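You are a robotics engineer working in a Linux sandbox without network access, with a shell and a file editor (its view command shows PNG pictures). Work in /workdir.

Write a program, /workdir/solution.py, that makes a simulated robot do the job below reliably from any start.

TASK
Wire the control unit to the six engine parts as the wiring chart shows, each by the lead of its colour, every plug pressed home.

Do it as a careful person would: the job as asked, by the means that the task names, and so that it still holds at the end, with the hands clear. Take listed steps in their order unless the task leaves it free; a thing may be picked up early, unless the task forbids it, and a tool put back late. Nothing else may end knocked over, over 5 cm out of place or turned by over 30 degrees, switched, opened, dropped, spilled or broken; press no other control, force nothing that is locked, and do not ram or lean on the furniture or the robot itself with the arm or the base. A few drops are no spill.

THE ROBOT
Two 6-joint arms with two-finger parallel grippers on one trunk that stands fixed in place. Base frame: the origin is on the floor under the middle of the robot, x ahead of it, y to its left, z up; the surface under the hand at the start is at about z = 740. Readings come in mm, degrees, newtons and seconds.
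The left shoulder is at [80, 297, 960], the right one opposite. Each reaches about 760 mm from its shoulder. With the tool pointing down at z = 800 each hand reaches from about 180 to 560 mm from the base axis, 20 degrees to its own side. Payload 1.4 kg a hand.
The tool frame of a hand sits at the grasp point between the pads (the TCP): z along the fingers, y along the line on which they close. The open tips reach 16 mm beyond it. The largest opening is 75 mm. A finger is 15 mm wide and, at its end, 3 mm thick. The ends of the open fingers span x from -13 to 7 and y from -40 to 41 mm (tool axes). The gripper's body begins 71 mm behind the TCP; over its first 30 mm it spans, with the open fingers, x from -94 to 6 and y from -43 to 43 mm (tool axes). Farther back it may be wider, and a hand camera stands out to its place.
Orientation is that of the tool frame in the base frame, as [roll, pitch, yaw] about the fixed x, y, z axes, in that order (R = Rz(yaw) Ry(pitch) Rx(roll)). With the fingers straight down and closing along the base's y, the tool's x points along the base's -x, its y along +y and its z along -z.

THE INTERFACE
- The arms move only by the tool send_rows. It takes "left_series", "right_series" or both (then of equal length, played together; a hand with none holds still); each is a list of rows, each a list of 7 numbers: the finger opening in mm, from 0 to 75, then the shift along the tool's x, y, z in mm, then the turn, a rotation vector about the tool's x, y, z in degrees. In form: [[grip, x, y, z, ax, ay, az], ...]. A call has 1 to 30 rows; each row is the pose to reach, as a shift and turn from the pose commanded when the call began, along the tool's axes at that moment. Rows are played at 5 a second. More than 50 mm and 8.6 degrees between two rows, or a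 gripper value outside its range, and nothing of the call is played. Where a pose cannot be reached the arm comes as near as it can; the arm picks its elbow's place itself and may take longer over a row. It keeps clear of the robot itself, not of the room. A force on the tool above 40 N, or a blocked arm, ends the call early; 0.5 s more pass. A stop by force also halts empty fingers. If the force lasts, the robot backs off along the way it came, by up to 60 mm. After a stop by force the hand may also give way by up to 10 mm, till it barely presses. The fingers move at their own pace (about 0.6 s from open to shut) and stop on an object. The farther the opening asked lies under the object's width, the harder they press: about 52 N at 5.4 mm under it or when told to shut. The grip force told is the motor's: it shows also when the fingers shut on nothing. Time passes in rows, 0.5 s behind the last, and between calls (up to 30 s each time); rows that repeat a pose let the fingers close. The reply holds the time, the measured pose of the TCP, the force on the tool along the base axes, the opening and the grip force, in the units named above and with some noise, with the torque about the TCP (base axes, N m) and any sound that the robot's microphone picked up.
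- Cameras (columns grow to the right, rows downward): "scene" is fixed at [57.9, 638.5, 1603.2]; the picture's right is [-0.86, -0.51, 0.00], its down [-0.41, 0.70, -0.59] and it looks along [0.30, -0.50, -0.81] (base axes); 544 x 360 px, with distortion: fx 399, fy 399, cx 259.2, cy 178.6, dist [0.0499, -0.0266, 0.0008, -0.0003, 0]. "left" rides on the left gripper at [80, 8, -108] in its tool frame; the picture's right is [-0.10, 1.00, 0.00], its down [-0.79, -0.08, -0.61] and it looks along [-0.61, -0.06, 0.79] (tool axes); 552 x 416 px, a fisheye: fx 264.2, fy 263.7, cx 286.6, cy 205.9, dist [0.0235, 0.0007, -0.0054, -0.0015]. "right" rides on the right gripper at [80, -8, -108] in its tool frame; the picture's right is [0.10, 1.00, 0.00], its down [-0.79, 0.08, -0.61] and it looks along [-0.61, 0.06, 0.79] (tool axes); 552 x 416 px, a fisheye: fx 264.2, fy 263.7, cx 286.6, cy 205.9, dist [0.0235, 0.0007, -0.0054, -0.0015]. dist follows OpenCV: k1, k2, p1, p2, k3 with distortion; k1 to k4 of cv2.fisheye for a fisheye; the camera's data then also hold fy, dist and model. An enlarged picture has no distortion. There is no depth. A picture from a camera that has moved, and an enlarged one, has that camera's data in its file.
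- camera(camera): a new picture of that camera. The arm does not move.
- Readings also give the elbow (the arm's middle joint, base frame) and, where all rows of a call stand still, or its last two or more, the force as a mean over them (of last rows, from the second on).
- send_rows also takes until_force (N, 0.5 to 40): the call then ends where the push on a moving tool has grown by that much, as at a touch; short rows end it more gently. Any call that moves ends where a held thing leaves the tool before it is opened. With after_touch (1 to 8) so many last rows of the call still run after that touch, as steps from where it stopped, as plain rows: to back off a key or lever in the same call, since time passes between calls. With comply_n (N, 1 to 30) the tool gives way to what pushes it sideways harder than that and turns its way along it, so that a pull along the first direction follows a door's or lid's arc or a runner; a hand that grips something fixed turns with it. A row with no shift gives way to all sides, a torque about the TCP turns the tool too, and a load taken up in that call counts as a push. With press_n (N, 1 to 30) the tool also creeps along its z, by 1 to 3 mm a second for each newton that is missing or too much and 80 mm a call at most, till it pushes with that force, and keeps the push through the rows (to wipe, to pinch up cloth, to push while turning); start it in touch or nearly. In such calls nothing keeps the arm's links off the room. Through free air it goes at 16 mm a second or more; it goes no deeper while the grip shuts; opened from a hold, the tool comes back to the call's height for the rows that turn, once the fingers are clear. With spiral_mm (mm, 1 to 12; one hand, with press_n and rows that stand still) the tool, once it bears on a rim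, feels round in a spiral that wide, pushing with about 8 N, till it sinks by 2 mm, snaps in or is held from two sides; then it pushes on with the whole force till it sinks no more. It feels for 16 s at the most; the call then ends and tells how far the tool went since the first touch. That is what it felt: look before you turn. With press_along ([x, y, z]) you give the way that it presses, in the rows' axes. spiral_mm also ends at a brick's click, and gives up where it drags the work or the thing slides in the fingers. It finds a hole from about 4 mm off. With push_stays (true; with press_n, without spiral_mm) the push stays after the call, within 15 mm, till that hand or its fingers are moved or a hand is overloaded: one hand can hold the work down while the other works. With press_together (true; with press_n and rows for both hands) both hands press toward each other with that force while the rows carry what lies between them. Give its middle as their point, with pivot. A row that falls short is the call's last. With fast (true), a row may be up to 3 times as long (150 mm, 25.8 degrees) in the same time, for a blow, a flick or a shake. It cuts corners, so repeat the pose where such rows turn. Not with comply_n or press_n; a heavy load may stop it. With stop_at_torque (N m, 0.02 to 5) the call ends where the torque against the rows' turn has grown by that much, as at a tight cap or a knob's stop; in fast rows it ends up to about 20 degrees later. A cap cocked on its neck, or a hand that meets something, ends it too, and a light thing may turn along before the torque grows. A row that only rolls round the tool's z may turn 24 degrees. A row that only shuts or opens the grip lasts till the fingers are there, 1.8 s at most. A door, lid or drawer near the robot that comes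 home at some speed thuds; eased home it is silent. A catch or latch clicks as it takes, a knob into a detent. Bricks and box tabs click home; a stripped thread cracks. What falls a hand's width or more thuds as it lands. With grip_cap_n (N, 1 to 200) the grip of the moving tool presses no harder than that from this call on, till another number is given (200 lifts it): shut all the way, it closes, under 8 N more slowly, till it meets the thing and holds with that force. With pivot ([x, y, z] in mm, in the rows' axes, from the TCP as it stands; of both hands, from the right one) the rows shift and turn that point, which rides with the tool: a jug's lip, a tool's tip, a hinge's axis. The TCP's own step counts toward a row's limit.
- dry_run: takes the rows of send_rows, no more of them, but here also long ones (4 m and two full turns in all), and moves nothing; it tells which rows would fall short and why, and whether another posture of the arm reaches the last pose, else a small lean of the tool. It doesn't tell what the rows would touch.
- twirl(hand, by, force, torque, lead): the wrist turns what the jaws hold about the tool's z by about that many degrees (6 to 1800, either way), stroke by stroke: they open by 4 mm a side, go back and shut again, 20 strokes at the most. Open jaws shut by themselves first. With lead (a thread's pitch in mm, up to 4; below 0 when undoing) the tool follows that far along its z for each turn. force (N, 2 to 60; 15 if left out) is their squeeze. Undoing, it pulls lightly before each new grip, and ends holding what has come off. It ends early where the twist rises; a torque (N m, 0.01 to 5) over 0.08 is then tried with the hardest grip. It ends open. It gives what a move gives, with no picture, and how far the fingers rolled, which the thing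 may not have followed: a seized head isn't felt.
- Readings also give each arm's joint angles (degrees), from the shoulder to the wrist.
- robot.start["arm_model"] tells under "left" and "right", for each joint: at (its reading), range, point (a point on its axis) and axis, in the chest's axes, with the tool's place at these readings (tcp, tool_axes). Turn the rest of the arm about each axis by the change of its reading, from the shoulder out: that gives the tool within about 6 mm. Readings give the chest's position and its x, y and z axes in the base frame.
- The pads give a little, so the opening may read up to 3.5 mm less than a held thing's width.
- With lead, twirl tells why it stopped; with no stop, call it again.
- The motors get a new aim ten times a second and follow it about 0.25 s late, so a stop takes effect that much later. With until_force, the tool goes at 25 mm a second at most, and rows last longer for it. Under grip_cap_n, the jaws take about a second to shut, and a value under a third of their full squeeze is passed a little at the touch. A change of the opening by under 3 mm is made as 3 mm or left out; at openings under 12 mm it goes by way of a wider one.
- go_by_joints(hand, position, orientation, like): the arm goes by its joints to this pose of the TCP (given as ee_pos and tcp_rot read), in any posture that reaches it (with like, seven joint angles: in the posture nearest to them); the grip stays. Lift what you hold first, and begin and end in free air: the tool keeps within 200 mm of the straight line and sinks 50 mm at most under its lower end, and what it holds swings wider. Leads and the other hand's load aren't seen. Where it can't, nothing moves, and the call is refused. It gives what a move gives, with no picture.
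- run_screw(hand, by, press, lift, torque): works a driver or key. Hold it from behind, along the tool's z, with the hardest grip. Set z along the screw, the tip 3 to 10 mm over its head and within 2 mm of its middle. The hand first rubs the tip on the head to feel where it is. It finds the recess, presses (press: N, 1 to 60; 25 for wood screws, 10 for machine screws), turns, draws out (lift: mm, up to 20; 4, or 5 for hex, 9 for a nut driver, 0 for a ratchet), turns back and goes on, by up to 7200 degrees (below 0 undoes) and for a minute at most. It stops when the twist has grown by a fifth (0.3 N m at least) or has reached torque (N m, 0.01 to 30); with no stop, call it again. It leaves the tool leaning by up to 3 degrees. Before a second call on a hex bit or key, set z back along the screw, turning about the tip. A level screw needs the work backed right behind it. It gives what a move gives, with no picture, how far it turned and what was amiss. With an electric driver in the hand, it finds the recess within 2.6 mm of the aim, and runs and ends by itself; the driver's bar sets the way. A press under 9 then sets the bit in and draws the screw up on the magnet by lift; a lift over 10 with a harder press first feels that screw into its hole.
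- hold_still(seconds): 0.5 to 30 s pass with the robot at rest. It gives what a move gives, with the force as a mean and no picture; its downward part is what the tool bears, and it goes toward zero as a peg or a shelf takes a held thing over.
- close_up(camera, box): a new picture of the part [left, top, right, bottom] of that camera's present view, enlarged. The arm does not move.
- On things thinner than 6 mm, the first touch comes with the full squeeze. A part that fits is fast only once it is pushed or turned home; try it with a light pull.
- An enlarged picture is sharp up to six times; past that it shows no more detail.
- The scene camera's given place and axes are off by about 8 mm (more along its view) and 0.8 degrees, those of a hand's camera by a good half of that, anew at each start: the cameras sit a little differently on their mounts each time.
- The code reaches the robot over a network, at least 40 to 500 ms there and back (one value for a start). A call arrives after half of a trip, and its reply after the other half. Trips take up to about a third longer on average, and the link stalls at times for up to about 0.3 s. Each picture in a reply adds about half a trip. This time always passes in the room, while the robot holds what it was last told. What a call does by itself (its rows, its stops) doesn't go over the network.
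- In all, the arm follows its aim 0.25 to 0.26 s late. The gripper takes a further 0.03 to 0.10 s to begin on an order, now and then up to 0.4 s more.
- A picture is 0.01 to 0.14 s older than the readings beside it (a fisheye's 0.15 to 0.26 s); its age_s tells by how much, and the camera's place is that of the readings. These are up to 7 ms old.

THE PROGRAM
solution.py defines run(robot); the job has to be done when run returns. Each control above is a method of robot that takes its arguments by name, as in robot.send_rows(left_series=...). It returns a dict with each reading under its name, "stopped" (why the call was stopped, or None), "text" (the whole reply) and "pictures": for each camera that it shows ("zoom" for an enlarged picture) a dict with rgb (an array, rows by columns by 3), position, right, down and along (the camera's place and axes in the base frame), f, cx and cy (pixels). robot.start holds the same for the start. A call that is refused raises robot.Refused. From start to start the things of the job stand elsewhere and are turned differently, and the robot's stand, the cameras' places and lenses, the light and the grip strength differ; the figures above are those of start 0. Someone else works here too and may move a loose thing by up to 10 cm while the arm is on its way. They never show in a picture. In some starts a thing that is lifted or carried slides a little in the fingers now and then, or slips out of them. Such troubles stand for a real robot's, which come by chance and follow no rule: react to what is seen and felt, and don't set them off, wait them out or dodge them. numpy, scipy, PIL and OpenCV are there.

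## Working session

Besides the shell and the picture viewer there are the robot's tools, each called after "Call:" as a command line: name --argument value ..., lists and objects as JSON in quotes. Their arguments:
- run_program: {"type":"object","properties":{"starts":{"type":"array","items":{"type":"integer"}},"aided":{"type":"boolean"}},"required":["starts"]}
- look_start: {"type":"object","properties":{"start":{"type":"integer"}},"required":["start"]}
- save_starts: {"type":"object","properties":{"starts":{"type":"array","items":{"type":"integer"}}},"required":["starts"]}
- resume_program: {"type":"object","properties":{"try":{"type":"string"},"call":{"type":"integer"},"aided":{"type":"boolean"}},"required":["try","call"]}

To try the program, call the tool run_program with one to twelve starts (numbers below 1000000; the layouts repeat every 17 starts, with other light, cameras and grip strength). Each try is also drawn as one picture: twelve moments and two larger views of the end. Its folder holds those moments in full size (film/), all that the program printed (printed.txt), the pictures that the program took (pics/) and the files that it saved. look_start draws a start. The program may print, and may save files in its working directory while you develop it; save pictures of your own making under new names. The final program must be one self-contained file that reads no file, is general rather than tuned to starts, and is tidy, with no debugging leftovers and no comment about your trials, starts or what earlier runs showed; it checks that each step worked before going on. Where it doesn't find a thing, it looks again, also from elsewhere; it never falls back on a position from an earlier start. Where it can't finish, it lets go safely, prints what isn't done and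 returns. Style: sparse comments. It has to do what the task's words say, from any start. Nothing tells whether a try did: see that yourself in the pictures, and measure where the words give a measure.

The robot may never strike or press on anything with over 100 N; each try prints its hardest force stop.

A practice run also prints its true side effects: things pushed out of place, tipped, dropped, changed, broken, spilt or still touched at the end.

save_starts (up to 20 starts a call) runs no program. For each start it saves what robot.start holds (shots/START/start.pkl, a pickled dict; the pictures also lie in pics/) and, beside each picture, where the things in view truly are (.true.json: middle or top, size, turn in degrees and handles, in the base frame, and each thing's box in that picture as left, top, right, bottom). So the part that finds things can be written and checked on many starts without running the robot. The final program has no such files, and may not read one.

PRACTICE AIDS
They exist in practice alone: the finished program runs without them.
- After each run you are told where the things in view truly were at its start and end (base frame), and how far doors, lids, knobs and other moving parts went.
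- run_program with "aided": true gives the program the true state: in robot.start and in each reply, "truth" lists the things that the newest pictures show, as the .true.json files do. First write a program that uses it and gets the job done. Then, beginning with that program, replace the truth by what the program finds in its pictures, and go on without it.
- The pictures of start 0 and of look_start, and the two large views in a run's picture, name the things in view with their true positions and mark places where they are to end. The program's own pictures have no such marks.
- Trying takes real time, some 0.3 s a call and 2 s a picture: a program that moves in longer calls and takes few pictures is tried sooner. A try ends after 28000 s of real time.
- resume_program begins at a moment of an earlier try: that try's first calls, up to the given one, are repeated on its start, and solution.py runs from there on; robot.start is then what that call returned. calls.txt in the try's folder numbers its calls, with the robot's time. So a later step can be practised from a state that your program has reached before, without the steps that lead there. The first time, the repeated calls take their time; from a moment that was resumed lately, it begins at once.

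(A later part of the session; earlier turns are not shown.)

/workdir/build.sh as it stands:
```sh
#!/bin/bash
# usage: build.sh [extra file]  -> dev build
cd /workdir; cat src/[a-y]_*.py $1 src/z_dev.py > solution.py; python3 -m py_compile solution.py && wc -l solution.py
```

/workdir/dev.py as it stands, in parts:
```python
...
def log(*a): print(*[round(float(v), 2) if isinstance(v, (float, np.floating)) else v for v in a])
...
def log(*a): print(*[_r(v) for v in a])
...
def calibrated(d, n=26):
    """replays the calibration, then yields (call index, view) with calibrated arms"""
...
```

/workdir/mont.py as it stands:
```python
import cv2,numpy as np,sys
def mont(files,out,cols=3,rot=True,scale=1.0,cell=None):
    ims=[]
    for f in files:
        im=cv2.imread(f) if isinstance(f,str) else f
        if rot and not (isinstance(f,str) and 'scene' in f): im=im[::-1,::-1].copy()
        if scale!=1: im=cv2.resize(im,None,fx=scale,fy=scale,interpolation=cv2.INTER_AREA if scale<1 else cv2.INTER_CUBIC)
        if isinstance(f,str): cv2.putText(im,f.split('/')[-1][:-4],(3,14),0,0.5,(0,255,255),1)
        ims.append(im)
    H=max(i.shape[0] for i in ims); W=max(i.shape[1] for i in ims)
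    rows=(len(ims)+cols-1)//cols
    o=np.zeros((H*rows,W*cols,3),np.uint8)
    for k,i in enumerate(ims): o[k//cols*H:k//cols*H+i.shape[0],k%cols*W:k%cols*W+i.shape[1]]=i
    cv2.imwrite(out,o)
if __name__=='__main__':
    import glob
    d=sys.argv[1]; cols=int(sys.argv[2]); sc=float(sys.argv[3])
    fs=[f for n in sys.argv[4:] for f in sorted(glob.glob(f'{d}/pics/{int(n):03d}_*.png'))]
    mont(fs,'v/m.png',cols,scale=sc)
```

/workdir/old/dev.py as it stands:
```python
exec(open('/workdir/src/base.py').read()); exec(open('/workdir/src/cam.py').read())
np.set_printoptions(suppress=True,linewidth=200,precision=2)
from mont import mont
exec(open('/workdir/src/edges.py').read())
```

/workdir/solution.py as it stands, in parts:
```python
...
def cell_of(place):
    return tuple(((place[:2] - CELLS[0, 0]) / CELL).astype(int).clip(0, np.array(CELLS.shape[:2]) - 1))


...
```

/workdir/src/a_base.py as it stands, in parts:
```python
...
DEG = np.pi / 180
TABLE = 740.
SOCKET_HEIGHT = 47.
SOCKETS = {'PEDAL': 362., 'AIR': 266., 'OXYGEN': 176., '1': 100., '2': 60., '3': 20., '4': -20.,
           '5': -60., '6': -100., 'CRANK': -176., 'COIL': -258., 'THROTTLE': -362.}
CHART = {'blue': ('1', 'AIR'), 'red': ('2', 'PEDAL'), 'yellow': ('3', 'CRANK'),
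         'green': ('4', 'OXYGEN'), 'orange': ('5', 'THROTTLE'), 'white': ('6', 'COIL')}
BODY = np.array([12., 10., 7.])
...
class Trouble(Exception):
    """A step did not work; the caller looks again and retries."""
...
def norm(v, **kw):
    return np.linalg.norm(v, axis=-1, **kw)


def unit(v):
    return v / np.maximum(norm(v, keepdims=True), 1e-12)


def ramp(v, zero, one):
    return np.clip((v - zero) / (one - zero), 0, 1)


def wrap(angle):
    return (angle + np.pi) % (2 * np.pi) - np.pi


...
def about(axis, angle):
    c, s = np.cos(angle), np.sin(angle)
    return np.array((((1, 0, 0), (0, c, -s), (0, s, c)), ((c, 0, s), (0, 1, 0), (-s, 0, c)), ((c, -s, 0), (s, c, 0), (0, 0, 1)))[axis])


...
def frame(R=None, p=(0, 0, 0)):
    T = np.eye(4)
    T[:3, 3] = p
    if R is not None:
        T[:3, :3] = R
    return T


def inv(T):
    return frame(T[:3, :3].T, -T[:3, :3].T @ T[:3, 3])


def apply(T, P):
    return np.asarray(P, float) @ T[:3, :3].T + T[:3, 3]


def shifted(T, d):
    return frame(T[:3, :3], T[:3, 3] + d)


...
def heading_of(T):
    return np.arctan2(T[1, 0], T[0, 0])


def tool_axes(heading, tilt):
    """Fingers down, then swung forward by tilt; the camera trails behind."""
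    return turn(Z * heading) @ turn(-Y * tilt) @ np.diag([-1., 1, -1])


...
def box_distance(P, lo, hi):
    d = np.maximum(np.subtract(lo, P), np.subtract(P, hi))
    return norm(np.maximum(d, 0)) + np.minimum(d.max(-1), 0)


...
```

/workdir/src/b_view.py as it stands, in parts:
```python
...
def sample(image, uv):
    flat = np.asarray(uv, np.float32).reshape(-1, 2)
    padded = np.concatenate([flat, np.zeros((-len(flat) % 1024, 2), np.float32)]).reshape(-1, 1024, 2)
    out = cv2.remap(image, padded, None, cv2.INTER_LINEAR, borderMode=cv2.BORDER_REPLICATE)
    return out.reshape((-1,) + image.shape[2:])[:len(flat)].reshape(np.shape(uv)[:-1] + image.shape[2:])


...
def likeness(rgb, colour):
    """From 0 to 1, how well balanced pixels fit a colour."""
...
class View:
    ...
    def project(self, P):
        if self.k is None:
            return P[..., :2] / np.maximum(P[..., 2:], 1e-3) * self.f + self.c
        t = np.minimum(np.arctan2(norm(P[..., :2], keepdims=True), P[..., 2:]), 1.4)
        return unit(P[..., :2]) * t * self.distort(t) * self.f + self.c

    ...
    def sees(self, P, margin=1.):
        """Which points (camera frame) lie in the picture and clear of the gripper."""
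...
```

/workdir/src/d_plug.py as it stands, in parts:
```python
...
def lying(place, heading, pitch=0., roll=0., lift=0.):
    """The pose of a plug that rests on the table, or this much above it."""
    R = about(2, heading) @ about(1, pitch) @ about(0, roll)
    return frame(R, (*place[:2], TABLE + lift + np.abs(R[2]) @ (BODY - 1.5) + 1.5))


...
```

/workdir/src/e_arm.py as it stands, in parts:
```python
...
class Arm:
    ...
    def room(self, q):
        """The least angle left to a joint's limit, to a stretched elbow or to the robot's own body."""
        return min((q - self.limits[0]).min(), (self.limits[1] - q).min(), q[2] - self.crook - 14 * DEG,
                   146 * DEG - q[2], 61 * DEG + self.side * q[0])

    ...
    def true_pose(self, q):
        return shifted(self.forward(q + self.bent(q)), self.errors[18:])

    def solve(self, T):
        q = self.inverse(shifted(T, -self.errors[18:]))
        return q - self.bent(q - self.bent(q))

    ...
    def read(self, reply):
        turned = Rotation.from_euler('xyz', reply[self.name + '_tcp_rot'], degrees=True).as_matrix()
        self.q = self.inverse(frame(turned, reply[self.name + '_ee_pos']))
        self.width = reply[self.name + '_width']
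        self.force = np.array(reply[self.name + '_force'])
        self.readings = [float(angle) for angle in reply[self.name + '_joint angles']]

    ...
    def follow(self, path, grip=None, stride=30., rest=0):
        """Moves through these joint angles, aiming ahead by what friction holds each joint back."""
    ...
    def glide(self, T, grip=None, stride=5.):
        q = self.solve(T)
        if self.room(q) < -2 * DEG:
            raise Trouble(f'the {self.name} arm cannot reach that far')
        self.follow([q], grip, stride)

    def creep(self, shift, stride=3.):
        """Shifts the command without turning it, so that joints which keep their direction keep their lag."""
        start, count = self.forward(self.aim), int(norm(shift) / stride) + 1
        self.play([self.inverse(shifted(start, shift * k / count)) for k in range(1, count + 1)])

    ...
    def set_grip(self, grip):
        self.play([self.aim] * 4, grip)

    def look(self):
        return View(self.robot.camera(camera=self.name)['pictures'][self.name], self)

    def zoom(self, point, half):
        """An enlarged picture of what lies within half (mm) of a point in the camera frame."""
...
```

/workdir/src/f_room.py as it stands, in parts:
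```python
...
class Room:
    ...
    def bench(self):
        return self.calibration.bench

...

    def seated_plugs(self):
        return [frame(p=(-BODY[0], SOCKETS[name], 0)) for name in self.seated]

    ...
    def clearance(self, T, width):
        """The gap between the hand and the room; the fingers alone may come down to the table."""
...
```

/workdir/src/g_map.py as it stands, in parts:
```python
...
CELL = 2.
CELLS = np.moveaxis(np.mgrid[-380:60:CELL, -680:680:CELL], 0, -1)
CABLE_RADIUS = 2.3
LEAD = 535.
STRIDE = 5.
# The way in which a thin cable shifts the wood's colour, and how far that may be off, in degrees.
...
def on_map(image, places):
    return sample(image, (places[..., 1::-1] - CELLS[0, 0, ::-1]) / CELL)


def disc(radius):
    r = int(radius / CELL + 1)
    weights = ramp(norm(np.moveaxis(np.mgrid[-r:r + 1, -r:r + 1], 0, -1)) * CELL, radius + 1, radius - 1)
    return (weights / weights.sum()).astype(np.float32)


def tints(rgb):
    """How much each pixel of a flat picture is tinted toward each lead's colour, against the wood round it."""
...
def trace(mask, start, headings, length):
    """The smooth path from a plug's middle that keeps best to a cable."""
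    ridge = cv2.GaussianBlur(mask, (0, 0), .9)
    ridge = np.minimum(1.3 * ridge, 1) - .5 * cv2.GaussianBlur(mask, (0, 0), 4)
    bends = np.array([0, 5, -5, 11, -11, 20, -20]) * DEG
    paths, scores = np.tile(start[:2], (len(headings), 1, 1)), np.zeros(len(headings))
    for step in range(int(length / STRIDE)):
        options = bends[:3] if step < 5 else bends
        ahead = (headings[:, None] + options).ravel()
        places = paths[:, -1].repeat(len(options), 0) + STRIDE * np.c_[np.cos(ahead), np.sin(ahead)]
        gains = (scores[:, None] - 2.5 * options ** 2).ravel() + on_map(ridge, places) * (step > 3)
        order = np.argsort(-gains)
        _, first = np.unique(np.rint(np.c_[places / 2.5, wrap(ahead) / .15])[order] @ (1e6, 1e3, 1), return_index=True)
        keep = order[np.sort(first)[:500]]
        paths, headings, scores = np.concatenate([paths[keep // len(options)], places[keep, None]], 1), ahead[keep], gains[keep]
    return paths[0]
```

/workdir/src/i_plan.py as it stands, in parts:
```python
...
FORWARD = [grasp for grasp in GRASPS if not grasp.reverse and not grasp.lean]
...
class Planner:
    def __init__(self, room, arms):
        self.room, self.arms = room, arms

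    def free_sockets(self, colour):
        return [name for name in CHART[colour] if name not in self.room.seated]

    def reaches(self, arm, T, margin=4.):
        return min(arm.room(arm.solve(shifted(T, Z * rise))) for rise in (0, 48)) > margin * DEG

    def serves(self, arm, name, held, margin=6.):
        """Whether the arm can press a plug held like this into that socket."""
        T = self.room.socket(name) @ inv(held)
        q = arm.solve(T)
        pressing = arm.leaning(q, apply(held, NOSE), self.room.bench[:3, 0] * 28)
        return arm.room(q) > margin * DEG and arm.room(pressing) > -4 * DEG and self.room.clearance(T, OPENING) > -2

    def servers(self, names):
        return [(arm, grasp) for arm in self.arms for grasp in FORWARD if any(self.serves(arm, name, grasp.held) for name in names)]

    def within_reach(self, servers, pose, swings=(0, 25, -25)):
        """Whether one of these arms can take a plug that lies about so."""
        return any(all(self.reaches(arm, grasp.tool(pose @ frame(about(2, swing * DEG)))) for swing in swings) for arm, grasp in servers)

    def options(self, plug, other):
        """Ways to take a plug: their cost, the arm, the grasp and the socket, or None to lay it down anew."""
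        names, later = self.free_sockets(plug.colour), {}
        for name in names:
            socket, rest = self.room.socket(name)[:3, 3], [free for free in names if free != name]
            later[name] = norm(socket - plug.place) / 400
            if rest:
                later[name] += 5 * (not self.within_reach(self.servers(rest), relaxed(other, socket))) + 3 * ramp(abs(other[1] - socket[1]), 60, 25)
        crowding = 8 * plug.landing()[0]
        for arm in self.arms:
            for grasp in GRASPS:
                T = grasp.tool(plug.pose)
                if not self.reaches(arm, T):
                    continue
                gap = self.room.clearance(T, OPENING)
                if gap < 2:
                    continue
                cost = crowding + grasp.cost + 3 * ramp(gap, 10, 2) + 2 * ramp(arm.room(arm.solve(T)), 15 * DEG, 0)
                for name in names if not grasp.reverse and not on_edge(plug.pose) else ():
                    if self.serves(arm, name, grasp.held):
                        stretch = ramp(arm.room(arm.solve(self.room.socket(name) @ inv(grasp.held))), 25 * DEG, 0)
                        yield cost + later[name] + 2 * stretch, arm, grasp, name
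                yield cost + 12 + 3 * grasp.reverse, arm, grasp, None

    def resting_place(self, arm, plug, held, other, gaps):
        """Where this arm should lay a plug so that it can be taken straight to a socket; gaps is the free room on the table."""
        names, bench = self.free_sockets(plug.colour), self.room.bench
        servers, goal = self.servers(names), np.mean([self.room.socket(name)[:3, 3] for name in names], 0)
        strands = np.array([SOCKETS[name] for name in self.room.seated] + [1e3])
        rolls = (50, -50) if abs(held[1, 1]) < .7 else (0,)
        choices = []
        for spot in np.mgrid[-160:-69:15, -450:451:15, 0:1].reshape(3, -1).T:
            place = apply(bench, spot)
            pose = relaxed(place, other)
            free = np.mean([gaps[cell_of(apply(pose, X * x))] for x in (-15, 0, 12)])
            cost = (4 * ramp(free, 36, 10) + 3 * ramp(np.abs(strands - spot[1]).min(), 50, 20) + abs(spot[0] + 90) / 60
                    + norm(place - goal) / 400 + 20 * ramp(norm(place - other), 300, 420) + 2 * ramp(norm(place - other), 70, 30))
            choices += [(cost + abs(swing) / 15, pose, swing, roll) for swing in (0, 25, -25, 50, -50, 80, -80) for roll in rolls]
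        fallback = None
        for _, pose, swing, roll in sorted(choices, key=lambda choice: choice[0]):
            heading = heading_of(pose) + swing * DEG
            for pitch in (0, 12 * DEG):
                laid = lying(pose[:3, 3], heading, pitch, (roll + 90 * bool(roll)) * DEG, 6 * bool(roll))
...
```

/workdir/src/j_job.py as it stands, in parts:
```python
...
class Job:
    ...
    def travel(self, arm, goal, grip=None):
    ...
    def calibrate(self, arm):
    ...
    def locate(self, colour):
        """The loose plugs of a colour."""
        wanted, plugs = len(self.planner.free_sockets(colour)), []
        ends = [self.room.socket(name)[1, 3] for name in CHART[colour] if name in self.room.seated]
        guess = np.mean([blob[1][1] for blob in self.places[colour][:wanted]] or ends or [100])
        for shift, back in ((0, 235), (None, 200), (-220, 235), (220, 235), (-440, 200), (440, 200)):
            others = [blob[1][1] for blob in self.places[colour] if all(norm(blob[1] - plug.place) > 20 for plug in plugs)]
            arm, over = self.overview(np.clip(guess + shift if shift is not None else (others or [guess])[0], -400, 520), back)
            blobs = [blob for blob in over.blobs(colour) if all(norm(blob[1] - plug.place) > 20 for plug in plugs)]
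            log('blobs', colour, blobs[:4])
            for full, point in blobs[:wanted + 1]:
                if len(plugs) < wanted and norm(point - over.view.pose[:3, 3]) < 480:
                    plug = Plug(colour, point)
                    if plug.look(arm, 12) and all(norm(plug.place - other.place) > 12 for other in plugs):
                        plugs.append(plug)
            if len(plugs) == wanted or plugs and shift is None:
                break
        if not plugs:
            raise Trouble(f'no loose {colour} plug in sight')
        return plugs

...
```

View /workdir/v/m.png

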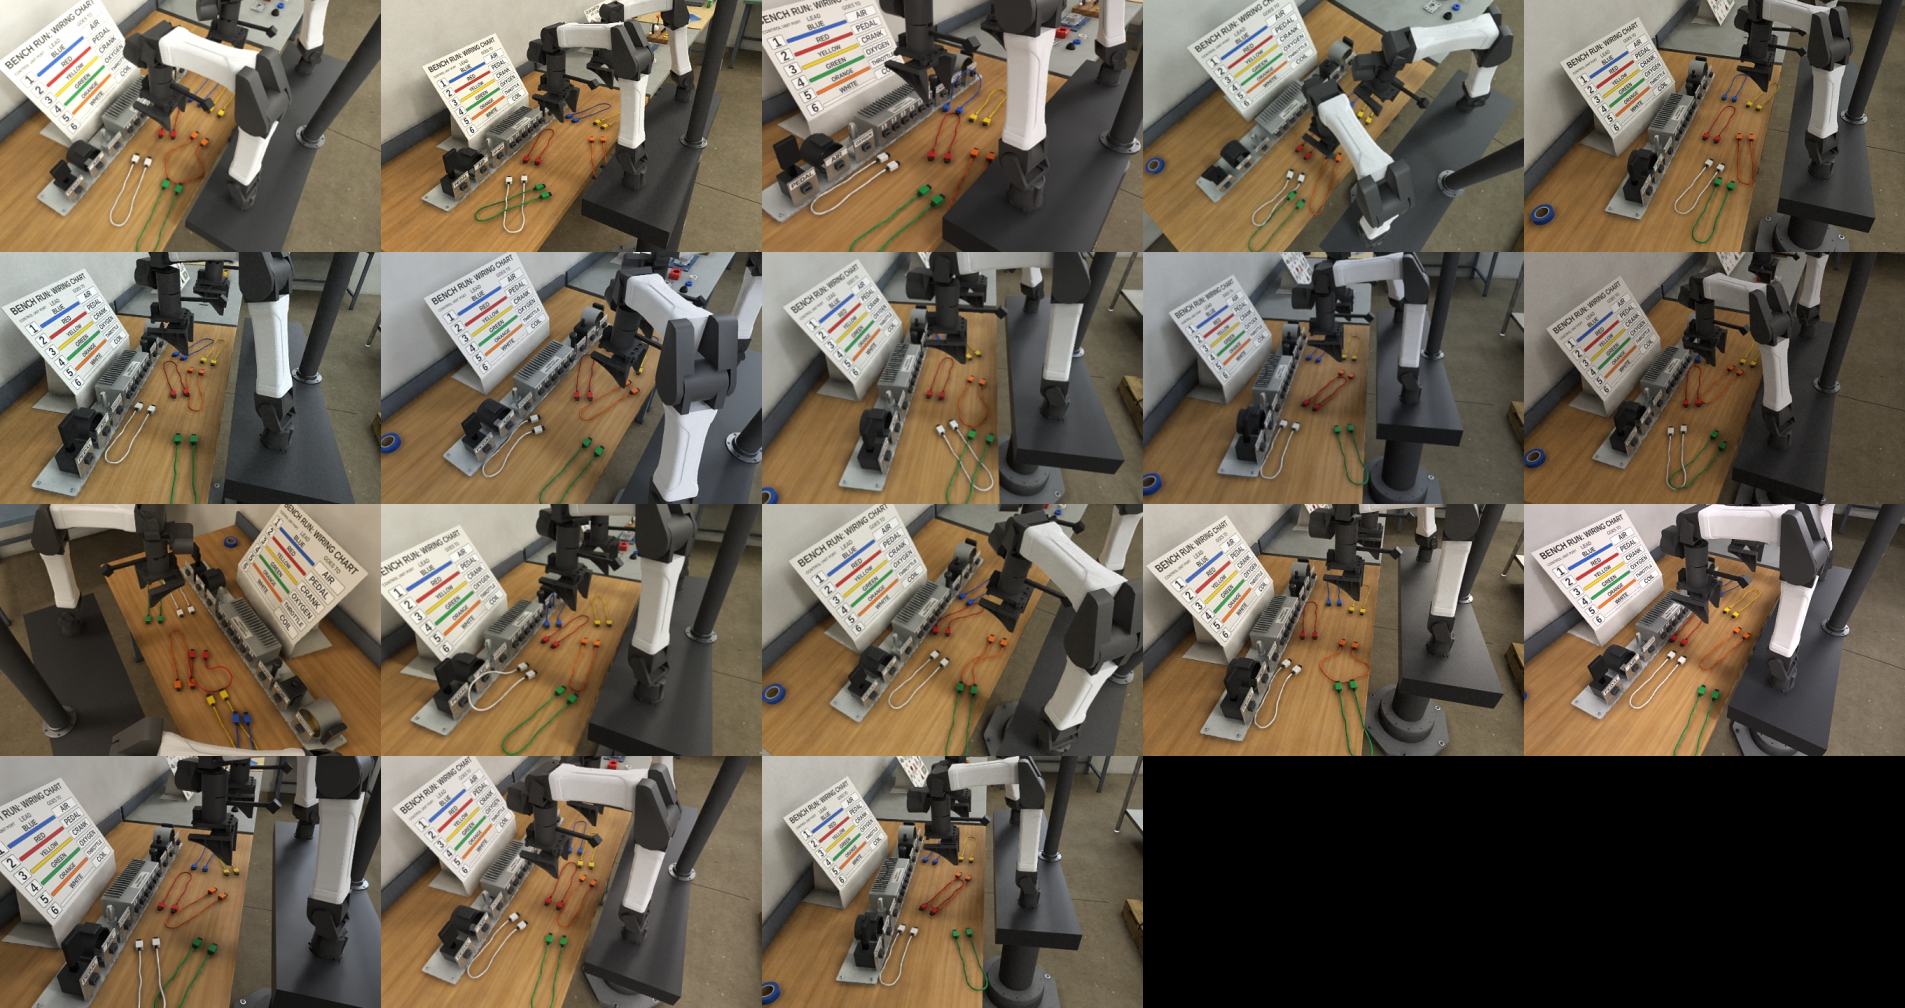

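```bash
cd /workdir && python3 - <<'E'
p='src/g_map.py'; s=open(p).read()
s=s.replace('''CABLE_RADIUS = 2.3
LEAD = 535.
''','''FREE_TABLE = ((-305, -615), (0, 615))
CABLE_RADIUS = 2.3
LEAD = 490.
''')
s=s.replace('''def disc(radius):''','''def distances(mask):
    return CELL * cv2.distanceTransform(np.uint8(~mask), cv2.DIST_L2, 3).clip(0, 200)


def bearing(v):
    return np.arctan2(v[..., 1], v[..., 0])


def compass(angle):
    return np.stack([np.cos(angle), np.sin(angle)], -1)


def disc(radius):''')
s=s.replace("STRIDE * np.c_[np.cos(ahead), np.sin(ahead)]","STRIDE * compass(ahead)")
s+='''

class Survey:
    """The table from above, in the bench frame, pieced together from wide pictures."""

    def __init__(self, room):
        self.room, self.range = room, np.full(CELLS.shape[:2], 620.)
        self.cables, self.bodies = ({colour: np.zeros(CELLS.shape[:2], np.float32) for colour in CHART} for _ in range(2))

    def add(self, view):
        T = inv(view.pose) @ self.room.bench
        points = apply(T, np.dstack([CELLS, np.full(CELLS.shape[:2], CABLE_RADIUS - SOCKET_HEIGHT)]))
        nearer = (norm(points) < self.range) & (CELLS[..., 0] < 4) & (box_distance(CELLS, *FREE_TABLE) < 30)
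        nearer[nearer] = view.sees(points[nearer], 6.)
        rgb, eye = sample(view.rgb, view.project(points)), inv(T)[:3, 3]
        self.range[nearer] = norm(points)[nearer]
        for colour, tint in tints(rgb).items():
            body = likeness(rgb, colour) * (ramp(tint, .2, .6) if colour == 'white' else 1)
            for name in set(CHART[colour]) & set(self.room.seated):
                plug = np.array([-BODY[0], SOCKETS[name]])
                body[norm(CELLS - plug - (plug - eye[:2]) * SOCKET_HEIGHT / eye[2]) < 24] = 0
            self.cables[colour][nearer], self.bodies[colour][nearer] = tint[nearer], body[nearer]

    def blobs(self, colour):
        """Where plugs of a colour may lie, the likeliest first."""
        mask = self.bodies[colour]
        full = cv2.filter2D(mask, -1, disc(10)) - .6 * np.maximum(cv2.filter2D(mask, -1, disc(34)) - .3, 0)
        full = cv2.GaussianBlur(full, (0, 0), 1.5)
        peaks = (full == cv2.dilate(full, np.ones((11, 11), np.uint8))) & (full > .4)
        return sorted(zip(full[peaks], CELLS[peaks]), key=lambda blob: -blob[0])

    def clutter(self, colours):
        return np.max([self.cables[colour] for colour in colours] + [np.zeros_like(self.range, np.float32)], 0)

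    def gaps(self, colours):
        """How far each place is from leads of these colours."""
        count, labels, stats, _ = cv2.connectedComponentsWithStats(np.uint8(self.clutter(colours) > .5))
        return distances((labels > 0) & (stats[labels, cv2.CC_STAT_AREA] > 12))

    def legs(self, colour):
        """From each loose plug of a colour, the path of its cable to a little past the middle."""
        mask, found = self.cables[colour], []
        for full, place in self.blobs(colour)[:4]:
            path = trace(mask, place, np.arange(0, 360, 10) * DEG, LEAD / 2 + 15)
            found.append((full + on_map(mask, path[5:30]).mean(), path))
        found.sort(key=lambda leg: -leg[0])
        log('legs', colour, [(score, path[0]) for score, path in found])
        return [path for score, path in found if score > 1][:len(self.room.free_sockets(colour))]


'''
open(p,'w').write(s)
p='src/f_room.py'; s=open(p).read()
s=s.replace('''    def seated_plugs(self):''','''    def free_sockets(self, colour):
        return [name for name in CHART[colour] if name not in self.seated]

    def on_table(self, place, height=0.):
        """A place on the map as a point in the base frame."""
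        return apply(self.bench, (*place, height - SOCKET_HEIGHT))

    def mapped(self, point):
        return apply(inv(self.bench), point)[..., :2]

    def seated_plugs(self):''')
open(p,'w').write(s)
p='src/i_plan.py'; s=open(p).read()
s=s.replace('''    def free_sockets(self, colour):
        return [name for name in CHART[colour] if name not in self.room.seated]

''','').replace('self.free_sockets','self.room.free_sockets').replace("gaps[cell_of(apply(pose, X * x))]","on_map(gaps, self.room.mapped(apply(pose, X * x)))")
open(p,'w').write(s)
E
git mv 2>/dev/null; mv src/j_job.py src/k_job.py; sed -i 's/self.planner.free_sockets/self.room.free_sockets/g' src/k_job.py
cat > src/j_lay.py <<'E'
# ---------------------------------------------------------------- moving whole leads

ORDER = ['red', 'blue', 'green', 'yellow', 'orange', 'white']
PINCH_OPENING = 22.
PINCH_POINT = np.array([2., 0, 13])
SPAN = 225.


def loop_area(colour):
    """The part of the map that a lead needs for being wired."""
    ys = [SOCKETS[name] for name in CHART[colour]]
    return (-np.sqrt(LEAD ** 2 - np.ptp(ys) ** 2) / 2 + 10, min(ys) - 20), (0, max(ys) + 20)


def aloft(arm, point, heading):
    """Joint angles that hold a cable at a point, with the tool swung outward as far as the reach needs."""
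    azimuth = bearing(point - arm.base)
    for swing in range(0, 56, 5):
        R = tool_axes(azimuth, swing * DEG) @ about(2, azimuth - heading)
        q = arm.solve(frame(R, point - R @ PINCH_POINT))
        if arm.room(q) > (9 if swing < 40 else 5) * DEG:
            return q
    return None


class Pinch:
    """A way to take a lead by its cable, so many steps along a leg from the plug."""

    def __init__(self, room, arm, leg, step, flip, tilt):
        self.arm, self.leg, self.step = arm, leg, step
        self.point = room.on_table(leg[step])
        self.heading = heading_of(room.bench) + bearing(leg[step + 2] - leg[step - 2]) + flip
        R = tool_axes(self.heading, tilt)
        self.pose = frame(R, self.point - R @ (7, 0, 16) - compass(self.heading) @ np.eye(2, 3) * 4)


class Mover:
    """Plans how a lead is lifted by its middle and laid out elsewhere."""

    def __init__(self, planner, survey):
        self.planner, self.room, self.survey = planner, planner.room, survey
        self.legs = {colour: survey.legs(colour) for colour in CHART if self.room.free_sockets(colour)}

    def pinch(self, arm, colour, wanted, span, avoid):
        """The best pinch at about the wanted length of cable from a plug, and its cost."""
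        own, gaps = self.survey.cables[colour], self.survey.gaps(set(CHART) - {colour})
        sites = []
        for leg in self.legs[colour]:
            seen = on_map(own, leg)
            for step in range(9, len(leg) - 2):
                off = abs(step * STRIDE - wanted)
                if off <= span and seen[step - 2:step + 3].mean() > .45 and seen[5:step].mean() > .5:
                    across = compass(bearing(leg[step + 2] - leg[step - 2]) + np.pi / 2)
                    beside = leg[step - 1:step + 2, None] + np.array([-15, -10, 10, 15])[:, None] * across
                    sites.append((off / 20 + 9 * ramp(on_map(gaps, leg[step]), 24, 8) + 5 * on_map(own, beside).max()
                                  + 9 * ramp(box_distance(leg[step], *FREE_TABLE), -14, -2)
                                  + 3 * sum(norm(leg[step] - place) < 12 for place in avoid), leg, step))
        best = np.inf, None
        for cost, leg, step in sorted(sites, key=lambda site: site[0]):
            for tilt, flip in ((tilt, flip) for tilt in (10, 2, 20, 30) for flip in (0, np.pi) if cost + abs(tilt - 10) / 20 < best[0]):
                pinch = Pinch(self.room, arm, leg, step, flip, tilt * DEG)
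                if self.planner.reaches(arm, pinch.pose) and self.room.clearance(pinch.pose, PINCH_OPENING) > 5:
                    best = cost + abs(tilt - 10) / 20, pinch
        return best

    def peel(self, pinch, height, length):
        """Waypoints that lift a lead off the table without dragging its plugs far."""
        way = unit(self.room.on_table(np.mean([leg[0] for leg in self.legs_of(pinch)], 0)) - pinch.point)
        for share in (1, .6, .3, 0):
            stops = [(pinch.point + way * length * ahead * share + Z * height * rise, pinch.heading)
                     for ahead, rise in ((0, .12), (.2, .4), (.45, .7), (.65, 1))]
            for point, _ in stops[1:]:
                point[0] = min(point[0], self.room.bench[0, 3] - 55)
            if self.joints(pinch.arm, stops):
                return stops
        return None

    def legs_of(self, pinch):
        return next(legs for legs in self.legs.values() if any(leg is pinch.leg for leg in legs))

    def joints(self, arm, stops):
        path = []
        for point, heading in stops:
            q = aloft(arm, point, heading)
            if q is None or self.room.clearance(arm.true_pose(q), PINCH_OPENING) < 5:
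                return None
            path.append(q)
        return path

    def way(self, arm, lift, end, heading, tool_heading, length):
        """Joint angles from the lifted lead on: across, then down and backward so that it lies straight."""
        (top, first), way = lift[-1], self.room.bench[:3, :2] @ compass(heading)
        end, height = self.room.on_table(end), top[2] - TABLE
        down = [(end + way * ahead + Z * rise, tool_heading) for ahead, rise in
                ((length + 15, height), (length + 15, length + 40), (.75 * length, .72 * length), (.2 * length, .25 * length), (0, 12))]
        azimuths = [bearing(point - arm.base) for point in (top, down[0][0])]
        twists = wrap(np.subtract((first, tool_heading), azimuths))
        across = [top + (down[0][0] - top) * share for share in (1 / 3, 2 / 3)]
        across = [(point, bearing(point - arm.base) + np.interp(k, (-1, 2), twists)) for k, point in enumerate(across)]
        last = self.joints(arm, down[::-1])
        first = last and self.joints(arm, across)
        return first and first + last[::-1]

    def layouts(self, colour):
        """Every way to lay a lead out: its bend, its heading, the area of its plugs and that of its legs."""
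        grid = np.mgrid[-280:-49:15, -590:591:15, 0:360:10].reshape(3, -1).T
        bend, heading = grid[:, :2].astype(float), wrap(grid[:, 2] * DEG)
        keep = box_distance(bend + (SPAN + 15) * compass(heading), (-265, -575), (-55, 575)) < 0
        bend, heading = bend[keep], heading[keep]

        def area(alongs, sides):
            return np.stack([bend + along * compass(heading) + side * compass(heading + np.pi / 2) for along in alongs for side in sides], 1)

        return bend, heading, area((SPAN - 35, SPAN - 5, SPAN + 20), (-35, -12, 12, 35)), area(np.linspace(0, SPAN - 50, 6), (-22, 22))

    def loose(self, colour):
        return [other for other in CHART if other != colour and self.room.free_sockets(other)]

    def in_the_way(self, colour, points):
        """How far points lie in the areas of leads that come earlier."""
        areas = [loop_area(other) for other in ORDER[:ORDER.index(colour)] if self.room.free_sockets(other)]
        return np.max([ramp(box_distance(points, *area), 10, -40) for area in areas] + [np.zeros(points.shape[:-1])], 0)

    def costs(self, colour, staged):
        bend, heading, plugs, legs = self.layouts(colour)
        gaps, loose = self.survey.gaps(set(CHART) - {colour}), self.survey.gaps(self.loose(colour))
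        whole, middle = np.concatenate([plugs, legs], 1), plugs.mean(1)
        sockets = np.array([(-35, SOCKETS[name]) for name in CHART[colour]])
        far = norm(bend[:, None] - sockets)
        cost = 3 * ramp(on_map(loose, whole), 25, 5).mean(1) + ramp(box_distance(whole, *FREE_TABLE).max(1), -40, -5) * 1.5
        if not staged:
            cost += 12 * self.in_the_way(colour, whole).mean(1) + 2 * ramp(on_map(gaps, bend), 40, 10) + far.mean(1) / 300
            return cost, bend, heading
        raised = np.array([(x, SOCKETS[name]) for name in self.room.seated for x in (-40, -80)] + [(1e3, 0)])
        cost += (6 * ramp(on_map(gaps, plugs), 24, 2).mean(1) + 2 * ramp(on_map(gaps, plugs).min(1), 20, 0)
                 + 3 * ramp(norm(middle[:, None] - raised).min(1), 90, 30) + 3 * ramp(middle[:, 0], -100, -55)
                 + 3 * ramp(far.min(1), 220, 400) + far.mean(1) / 200 + ramp(np.abs(heading), 45 * DEG, 120 * DEG) * 2)
        return cost, bend, heading

    def wirable(self, colour, bend, heading):
        """Whether both plugs of a lead that lies so can be taken straight to their sockets."""
        plugs = [lying(self.room.on_table(bend + SPAN * compass(heading) + side * compass(heading + np.pi / 2)),
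                       heading_of(self.room.bench) + heading) for side in (23, -23)]
        return all(self.planner.within_reach(self.planner.servers(name), plug, (0, 18, -18))
                   for name, plug in zip(sorted(CHART[colour], key=SOCKETS.get, reverse=True), plugs))

    def plan(self, arm, colour, staged, avoid):
        """The cost, the pinch and the joint angles of this arm's best move of a lead."""
        price, pinch = self.pinch(arm, colour, LEAD / 2, 70, avoid)
        off = abs(pinch.step * STRIDE - LEAD / 2) if pinch else 0
        lift = pinch and self.peel(pinch, min(LEAD / 2 + off + 58, 345), SPAN)
        if not lift:
            return np.inf, None, None
        side = np.sign(np.sin(bearing(self.room.on_table(np.mean([leg[0] for leg in self.legs[colour]], 0)) - pinch.point) - pinch.heading))
        costs, bends, headings = self.costs(colour, staged)
        ends = [apply(self.room.bench, np.c_[bends + ahead * compass(headings), 0 * headings]) - arm.base for ahead in (0, SPAN + off + 15)]
        possible = np.all([(norm(end[:, :2]) > 195) & (norm(end[:, :2]) < 570) & (arm.side * bearing(end) > -56 * DEG)
                           & (np.abs(wrap(headings - side * np.pi / 2 - bearing(end))) < 110 * DEG) for end in ends], 0)
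        for index in sorted(np.nonzero(possible)[0], key=costs.__getitem__)[:1500]:
            bend, heading = bends[index], headings[index]
            if not staged or self.wirable(colour, bend, heading):
                path = self.way(arm, lift, bend, heading, heading_of(self.room.bench) + heading - side * np.pi / 2, SPAN + off)
                if path:
                    pinch.goal = bend, heading / DEG, off, price, costs[index]
                    return price + costs[index], pinch, self.joints(arm, lift) + path
        return np.inf, None, None

    def blocker(self, colour, moved):
        """The loose lead that lies most in the area that this one needs."""
        shares = [(np.mean(ramp(box_distance(np.vstack(self.legs[other]), *loop_area(colour)), 10, -40)), other)
                  for other in self.loose(colour) if len(self.room.free_sockets(other)) == 2 and self.legs[other] and other not in moved]
        share, other = max(shares, default=(0, None))
        log('blockers', shares)
        return other if share > .15 else None


E
python3 - <<'E'
p='/workdir/src/i_plan.py'; s=open(p).read()
s=s.replace('''        self.room, self.arms = room, arms
''','''        self.room, self.arms, self.known = room, arms, {}
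''')
s=s.replace('''    def servers(self, names):
        return [(arm, grasp) for arm in self.arms for grasp in FORWARD if any(self.serves(arm, name, grasp.held) for name in names)]
''','''    def servers(self, *names):
        if names not in self.known:
            self.known[names] = [(arm, grasp) for arm in self.arms for grasp in FORWARD
                                 if any(self.serves(arm, name, grasp.held) for name in names)]
        return self.known[names]
''').replace("self.servers(rest)","self.servers(*rest)").replace("self.servers(names)","self.servers(*names)")
open(p,'w').write(s)
E
cat > x1.py <<'E'
def _survey(job):
    survey = Survey(job.room)
    stations = [460, 230, 0, -230, -460]
    if job.active.side < 0: stations.reverse()
    for y in stations:
        place = job.room.on_table((-265, y))
        arm = job.active if place[1] * job.active.side > 40 else job.arms[int(place[1] < 0)]
        for tilt, x in ((8, 0), (12, 0), (16, 20), (20, 30), (16, 60), (20, 80)):
            T = frame(tool_axes(0, tilt * DEG), (place[0] + x, place[1], 985))
            if arm.room(arm.solve(T)) > 4 * DEG: break
        else: log('no station', y); continue
        job.travel(arm, T, 75)
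        survey.add(arm.look())
    return survey

def _move(job, colour, pinch, path):
    arm = pinch.arm
    job.travel(arm, shifted(pinch.pose, Z * 48), PINCH_OPENING)
    near = Survey(job.room); near.add(arm.look())
    shifts = np.mgrid[-14:15, -14:15].reshape(2, -1).T
    part = pinch.leg[pinch.step - 2:pinch.step + 3]
    fit = on_map(cv2.GaussianBlur(near.cables[colour], (0, 0), 1), part + shifts[:, None]).mean(1) - norm(shifts) / 100
    log('recentre', fit.max(), shifts[fit.argmax()])
    if fit.max() < .35: raise Trouble('moved')
    pose = shifted(pinch.pose, job.room.bench[:3, :2] @ shifts[fit.argmax()])
    arm.glide(shifted(pose, Z * 30), stride=7)
    for rise in (16, 6, -2.5):
        arm.creep(pose[:3, 3] + Z * rise - arm.pose[:3, 3], 4)
    log('down', (inv(pose) @ arm.pose)[:3, 3], arm.force)
    arm.set_grip(0)
    log('pinch', arm.width)
    arm.zoom(apply(inv(arm.mount), PINCH_POINT), 40)
    arm.follow(path[:4], stride=22)
    log('lifted', arm.width, arm.force)
    job.robot.camera(camera='scene')
    arm.follow(path[4:7], stride=24, rest=4)
    arm.follow(path[7:], stride=16, rest=1)
    log('laid', arm.width, apply(arm.pose, PINCH_POINT))
    arm.set_grip(PINCH_OPENING)
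    arm.creep(Z * 40, 10)

def run(robot):
    job = Job(robot)
    for arm in job.arms[::-1]: job.calibrate(arm)
    log('BENCH', job.room.bench[:3, 3])
    moved = []
    for n in range(7):
        mover = Mover(job.planner, _survey(job))
        if n == 6: break
        other = mover.blocker('red', moved) if 'red' not in moved else None
        colour = other or [c for c in ORDER if c not in moved or c != 'red' and moved.count(c) < 2 and c not in moved[moved.index('red'):]][0]
        plans = [mover.plan(arm, colour, other is None, []) for arm in job.arms]
        cost, pinch, path = min(plans, key=lambda plan: plan[0])
        moved.append(colour)
        if pinch is None: log('PLAN none', colour); continue
        log('PLAN', colour, other is None, pinch.arm.name, pinch.leg[pinch.step], pinch.goal)
        try: _move(job, colour, pinch, path)
        except Trouble as t:
            log('TROUBLE', t); pinch.arm.set_grip(30)
E
./build.sh x1.py; cat > t33.py <<'E'
from dev import *
COL=dict(red=(0,0,255),orange=(0,140,255),yellow=(0,255,255),green=(0,200,0),blue=(255,80,0),white=(255,255,255))
job,gen=calibrated('020*_0')
idx=[i for i,c in enumerate(job.robot.calls) if c[0]=='camera'][10:13]
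sv=Survey(job.room); t=time.time()
for i,v in gen(idx): sv.add(v)
print(time.time()-t); m=Mover(job.planner,sv); print(time.time()-t)
print(m.blocker('red',[]))
for c,st in (('white',False),('green',False),('orange',False),('red',True)):
  for a in job.arms:
    t=time.time(); cost,p,path=m.plan(a,c,st,[]); log(c,a.name,cost,p and p.leg[p.step],p and p.goal,time.time()-t)
E
ls runs | tail -7; python3 t33.py
```

```text
1852 solution.py
019_start0
020_start0
020_start1
020_start2
020_start3
020_start5
020_start8Traceback (most recent call last):
  File "/workdir/t33.py", line 3, in <module>
    job,gen=calibrated('020*_0')
            ~~~~~~~~~~^^^^^^^^^^
  File "/workdir/dev.py", line 87, in calibrated
    rb=Replay(d); job=Job(rb); g=globals(); keep=g['log']; g['log']=lambda *a:None
  File "/workdir/dev.py", line 26, in __init__
    def __init__(s,d,stop=None): s.d,s.start,s.calls=load(d); s.i=0; s.stop=stop or len(s.calls)
                                                     ~~~~^^^
  File "/workdir/dev.py", line 20, in load
    d=glob.glob(f'/workdir/runs/{d}')[0]; return (d,*_load(d))
      ~~~~~~~~~~~~~~~~~~~~~~~~~~~~~~~^^^
IndexError: list index out of range
```

```bash
cd /workdir && sed -i "s/020\*_0/020_start0/" t33.py && python3 t33.py
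```

```text
0.9206242561340332
legs blue ((1.98 [ -86. -176.]) (1.97 [-132. -174.]))
legs red ((1.94 [-72.  30.]) (1.92 [-116.   14.]))
legs yellow ((1.99 [-178. -168.]) (1.98 [-224. -168.]) (1.53 [-178. -202.]) (1.48 [-180. -234.]))
legs green ((1.97 [-196.  196.]) (1.95 [-242.  188.]))
legs orange ((1.98 [-230.  -10.]) (1.97 [-184.  -18.]) (0.71 [-60.   0.]) (0.69 [  -4. -134.]))
legs white ((1.97 [-100.  158.]) (1.97 [-54. 170.]))
1.8649046421051025
blockers ((0.0 blue) (0.0 yellow) (0.0 green) (0.18 orange) (0.82 white))
white
white left 2.99 [-137.22  382.93] ([-250.  565.] -40.0 0.0 0.0 2.99) 0.29
white right inf None None 0.13
green left 1.16 [-262.34  412.34] ([-235.  355.] 50.0 0.0 0.0 1.16) 0.18
green right inf None None 0.13
orange left 5.88 [-175.12  154.91] ([-265.  550.] -30.0 55.0 2.75 3.13) 0.24
orange right inf None None 0.13
red left inf None None 0.04
red right inf None None 0.05
```

```bash
cd /workdir && cat >> dev.py <<'E'
COL=dict(red=(0,0,255),orange=(0,140,255),yellow=(0,255,255),green=(0,200,0),blue=(255,80,0),white=(255,255,255))
def show_map(sv,legs={},marks=(),text='',k=1.3):
    mk=np.zeros((*CELLS.shape[:2],3),np.uint8); mk[sv.range<619]=40
    for c in COL: mk=np.maximum(mk,(np.maximum(sv.cables[c]*.7,sv.bodies[c])[...,None]*COL[c]).astype(np.uint8))
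    mk=cv2.resize(mk,None,fx=k,fy=k)
    px=lambda P:((((np.asarray(P,float)-CELLS[0,0])[...,::-1]/CELL+.5)*k-.5)*16).astype(np.int32)
    for c,ls in legs.items():
        for l in ls: cv2.polylines(mk,[px(l)],False,(255,0,255),1,cv2.LINE_AA,4); cv2.circle(mk,tuple(px(l[49])),50,(255,255,0),1,cv2.LINE_AA,4)
    for y in SOCKETS.values(): cv2.circle(mk,tuple(px((0,y))),50,(150,150,150),-1,cv2.LINE_AA,4)
    for m in marks: cv2.polylines(mk,[px(m)],False,(255,255,0),1,cv2.LINE_AA,4)
    mk=mk[int(20*k):int(198*k),int(20*k):int(660*k)][::-1,::-1].copy(); cv2.putText(mk,str(text),(3,14),0,.5,(0,255,255),1); return mk
E
cat >> t33.py <<'E'
cv2.imwrite('v/m.png',show_map(sv,m.legs,k=2))
print(job.room.bench[:3,3])
for a in job.arms:
    c,p=m.pinch(a,'red',245,70,[]); print(c,p and (p.point,p.heading/DEG)); 
    if p: print(m.peel(p,303,225))
E
python3 t33.py | tail -8
```

```text
orange right inf None None 0.15
red left inf None None 0.05
red right inf None None 0.05
[486.44 143.67 787.  ]
1.3333024680614471 (array([460.74, -45.96, 740.  ]), np.float64(351.0897475289496))
None
1.3333024680614471 (array([460.74, -45.96, 740.  ]), np.float64(351.0897475289496))
None
```

View /workdir/v/m.png

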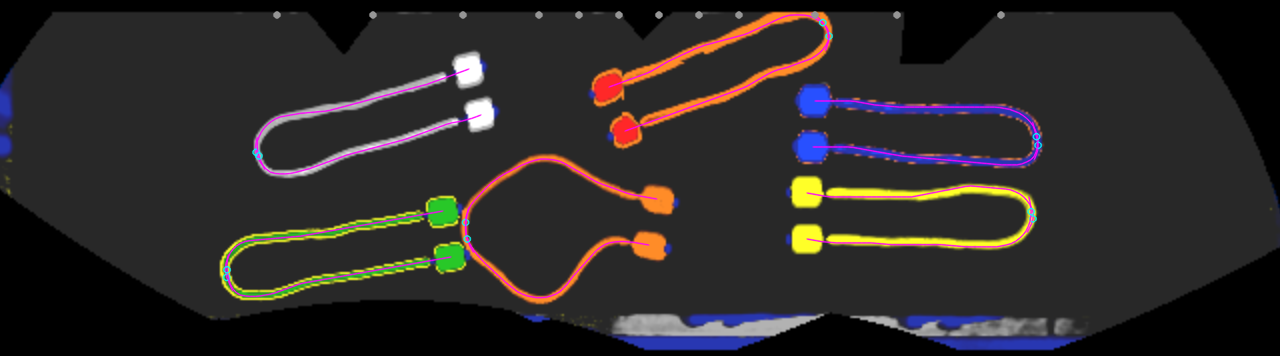

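```bash
cd /workdir && python3 - <<'E'
p='src/j_lay.py'; s=open(p).read()
a=s.index('def aloft'); b=s.index('class Pinch')
s=s[:a]+s[b:]
s=s.replace('''    def joints(self, arm, stops):
        path = []
        for point, heading in stops:
            q = aloft(arm, point, heading)
            if q is None or self.room.clearance(arm.true_pose(q), PINCH_OPENING) < 5:
                return None
            path.append(q)
        return path
''','''    def joints(self, arm, stops):
        """Joint angles that hold a cable at these points and headings, the tool swung outward as far as needed."""
        path = []
        for point, heading in stops:
            azimuth = bearing(point - arm.base)
            for swing in range(0, 56, 5):
                R = tool_axes(azimuth, swing * DEG) @ about(2, azimuth - heading)
                T = frame(R, point - R @ PINCH_POINT)
                q = arm.solve(T)
                if arm.room(q) > (9 if swing < 40 else 5) * DEG and self.room.clearance(T, PINCH_OPENING) > 8:
                    path.append(q)
                    break
            else:
                return None
        return path
''')
s=s.replace('''            for point, _ in stops[1:]:
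                point[0] = min(point[0], self.room.bench[0, 3] - 55)
''','''            for (point, _), gap in zip(stops, (35, 60, 70, 70)):
                point[0] = min(point[0], self.room.bench[0, 3] - gap)
''')
open(p,'w').write(s)
p='src/g_map.py'; s=open(p).read()
s=s.replace("(CELLS[..., 0] < 4) & (box_distance(CELLS, *FREE_TABLE) < 30)","(box_distance(CELLS, *FREE_TABLE) < 5)")
s=s.replace("        log('legs', colour, [(score, path[0]) for score, path in found])\n","        log('legs', colour, [(score, path[0]) for score, path in found if score > .9])\n")
open(p,'w').write(s)
E
python3 t33.py | tail -13 | cut -c1-200; ./build.sh x1.py
```

```text
white left 2.99 [-137.22  382.93] ([-250.  565.] -40.0 0.0 0.0 2.99) 0.26
white right inf None None 0.17
green left 1.16 [-262.34  412.34] ([-235.  355.] 50.0 0.0 0.0 1.16) 0.19
green right inf None None 0.17
orange left 5.88 [-175.12  154.91] ([-265.  550.] -30.0 55.0 2.75 3.13) 0.25
orange right inf None None 0.17
red left 3.3 [ -24.96 -188.49] ([-220.  340.] 60.0 5.0 1.27 2.03) 0.19
red right 6.5 [ -24.96 -188.49] ([-235. -200.] 50.0 5.0 1.27 5.23) 0.14
[486.44 143.67 787.  ]
1.2690405547618866 (array([461.83, -44.87, 740.  ]), np.float64(357.6073041423543))
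[(array([451.44, -44.87, 776.36]), np.float64(6.241424886464839)), (array([426.44,  -2.14, 861.2 ]), np.float64(6.241424886464839)), (array([416.44,  51.28, 952.1 ]), np.float64(6.241424886464839)), (
1.2690405547618866 (array([461.83, -44.87, 740.  ]), np.float64(357.6073041423543))
[(array([451.44, -44.87, 776.36]), np.float64(6.241424886464839)), (array([426.44,  -2.14, 861.2 ]), np.float64(6.241424886464839)), (array([416.44,  51.28, 952.1 ]), np.float64(6.241424886464839)), (
1848 solution.py
```

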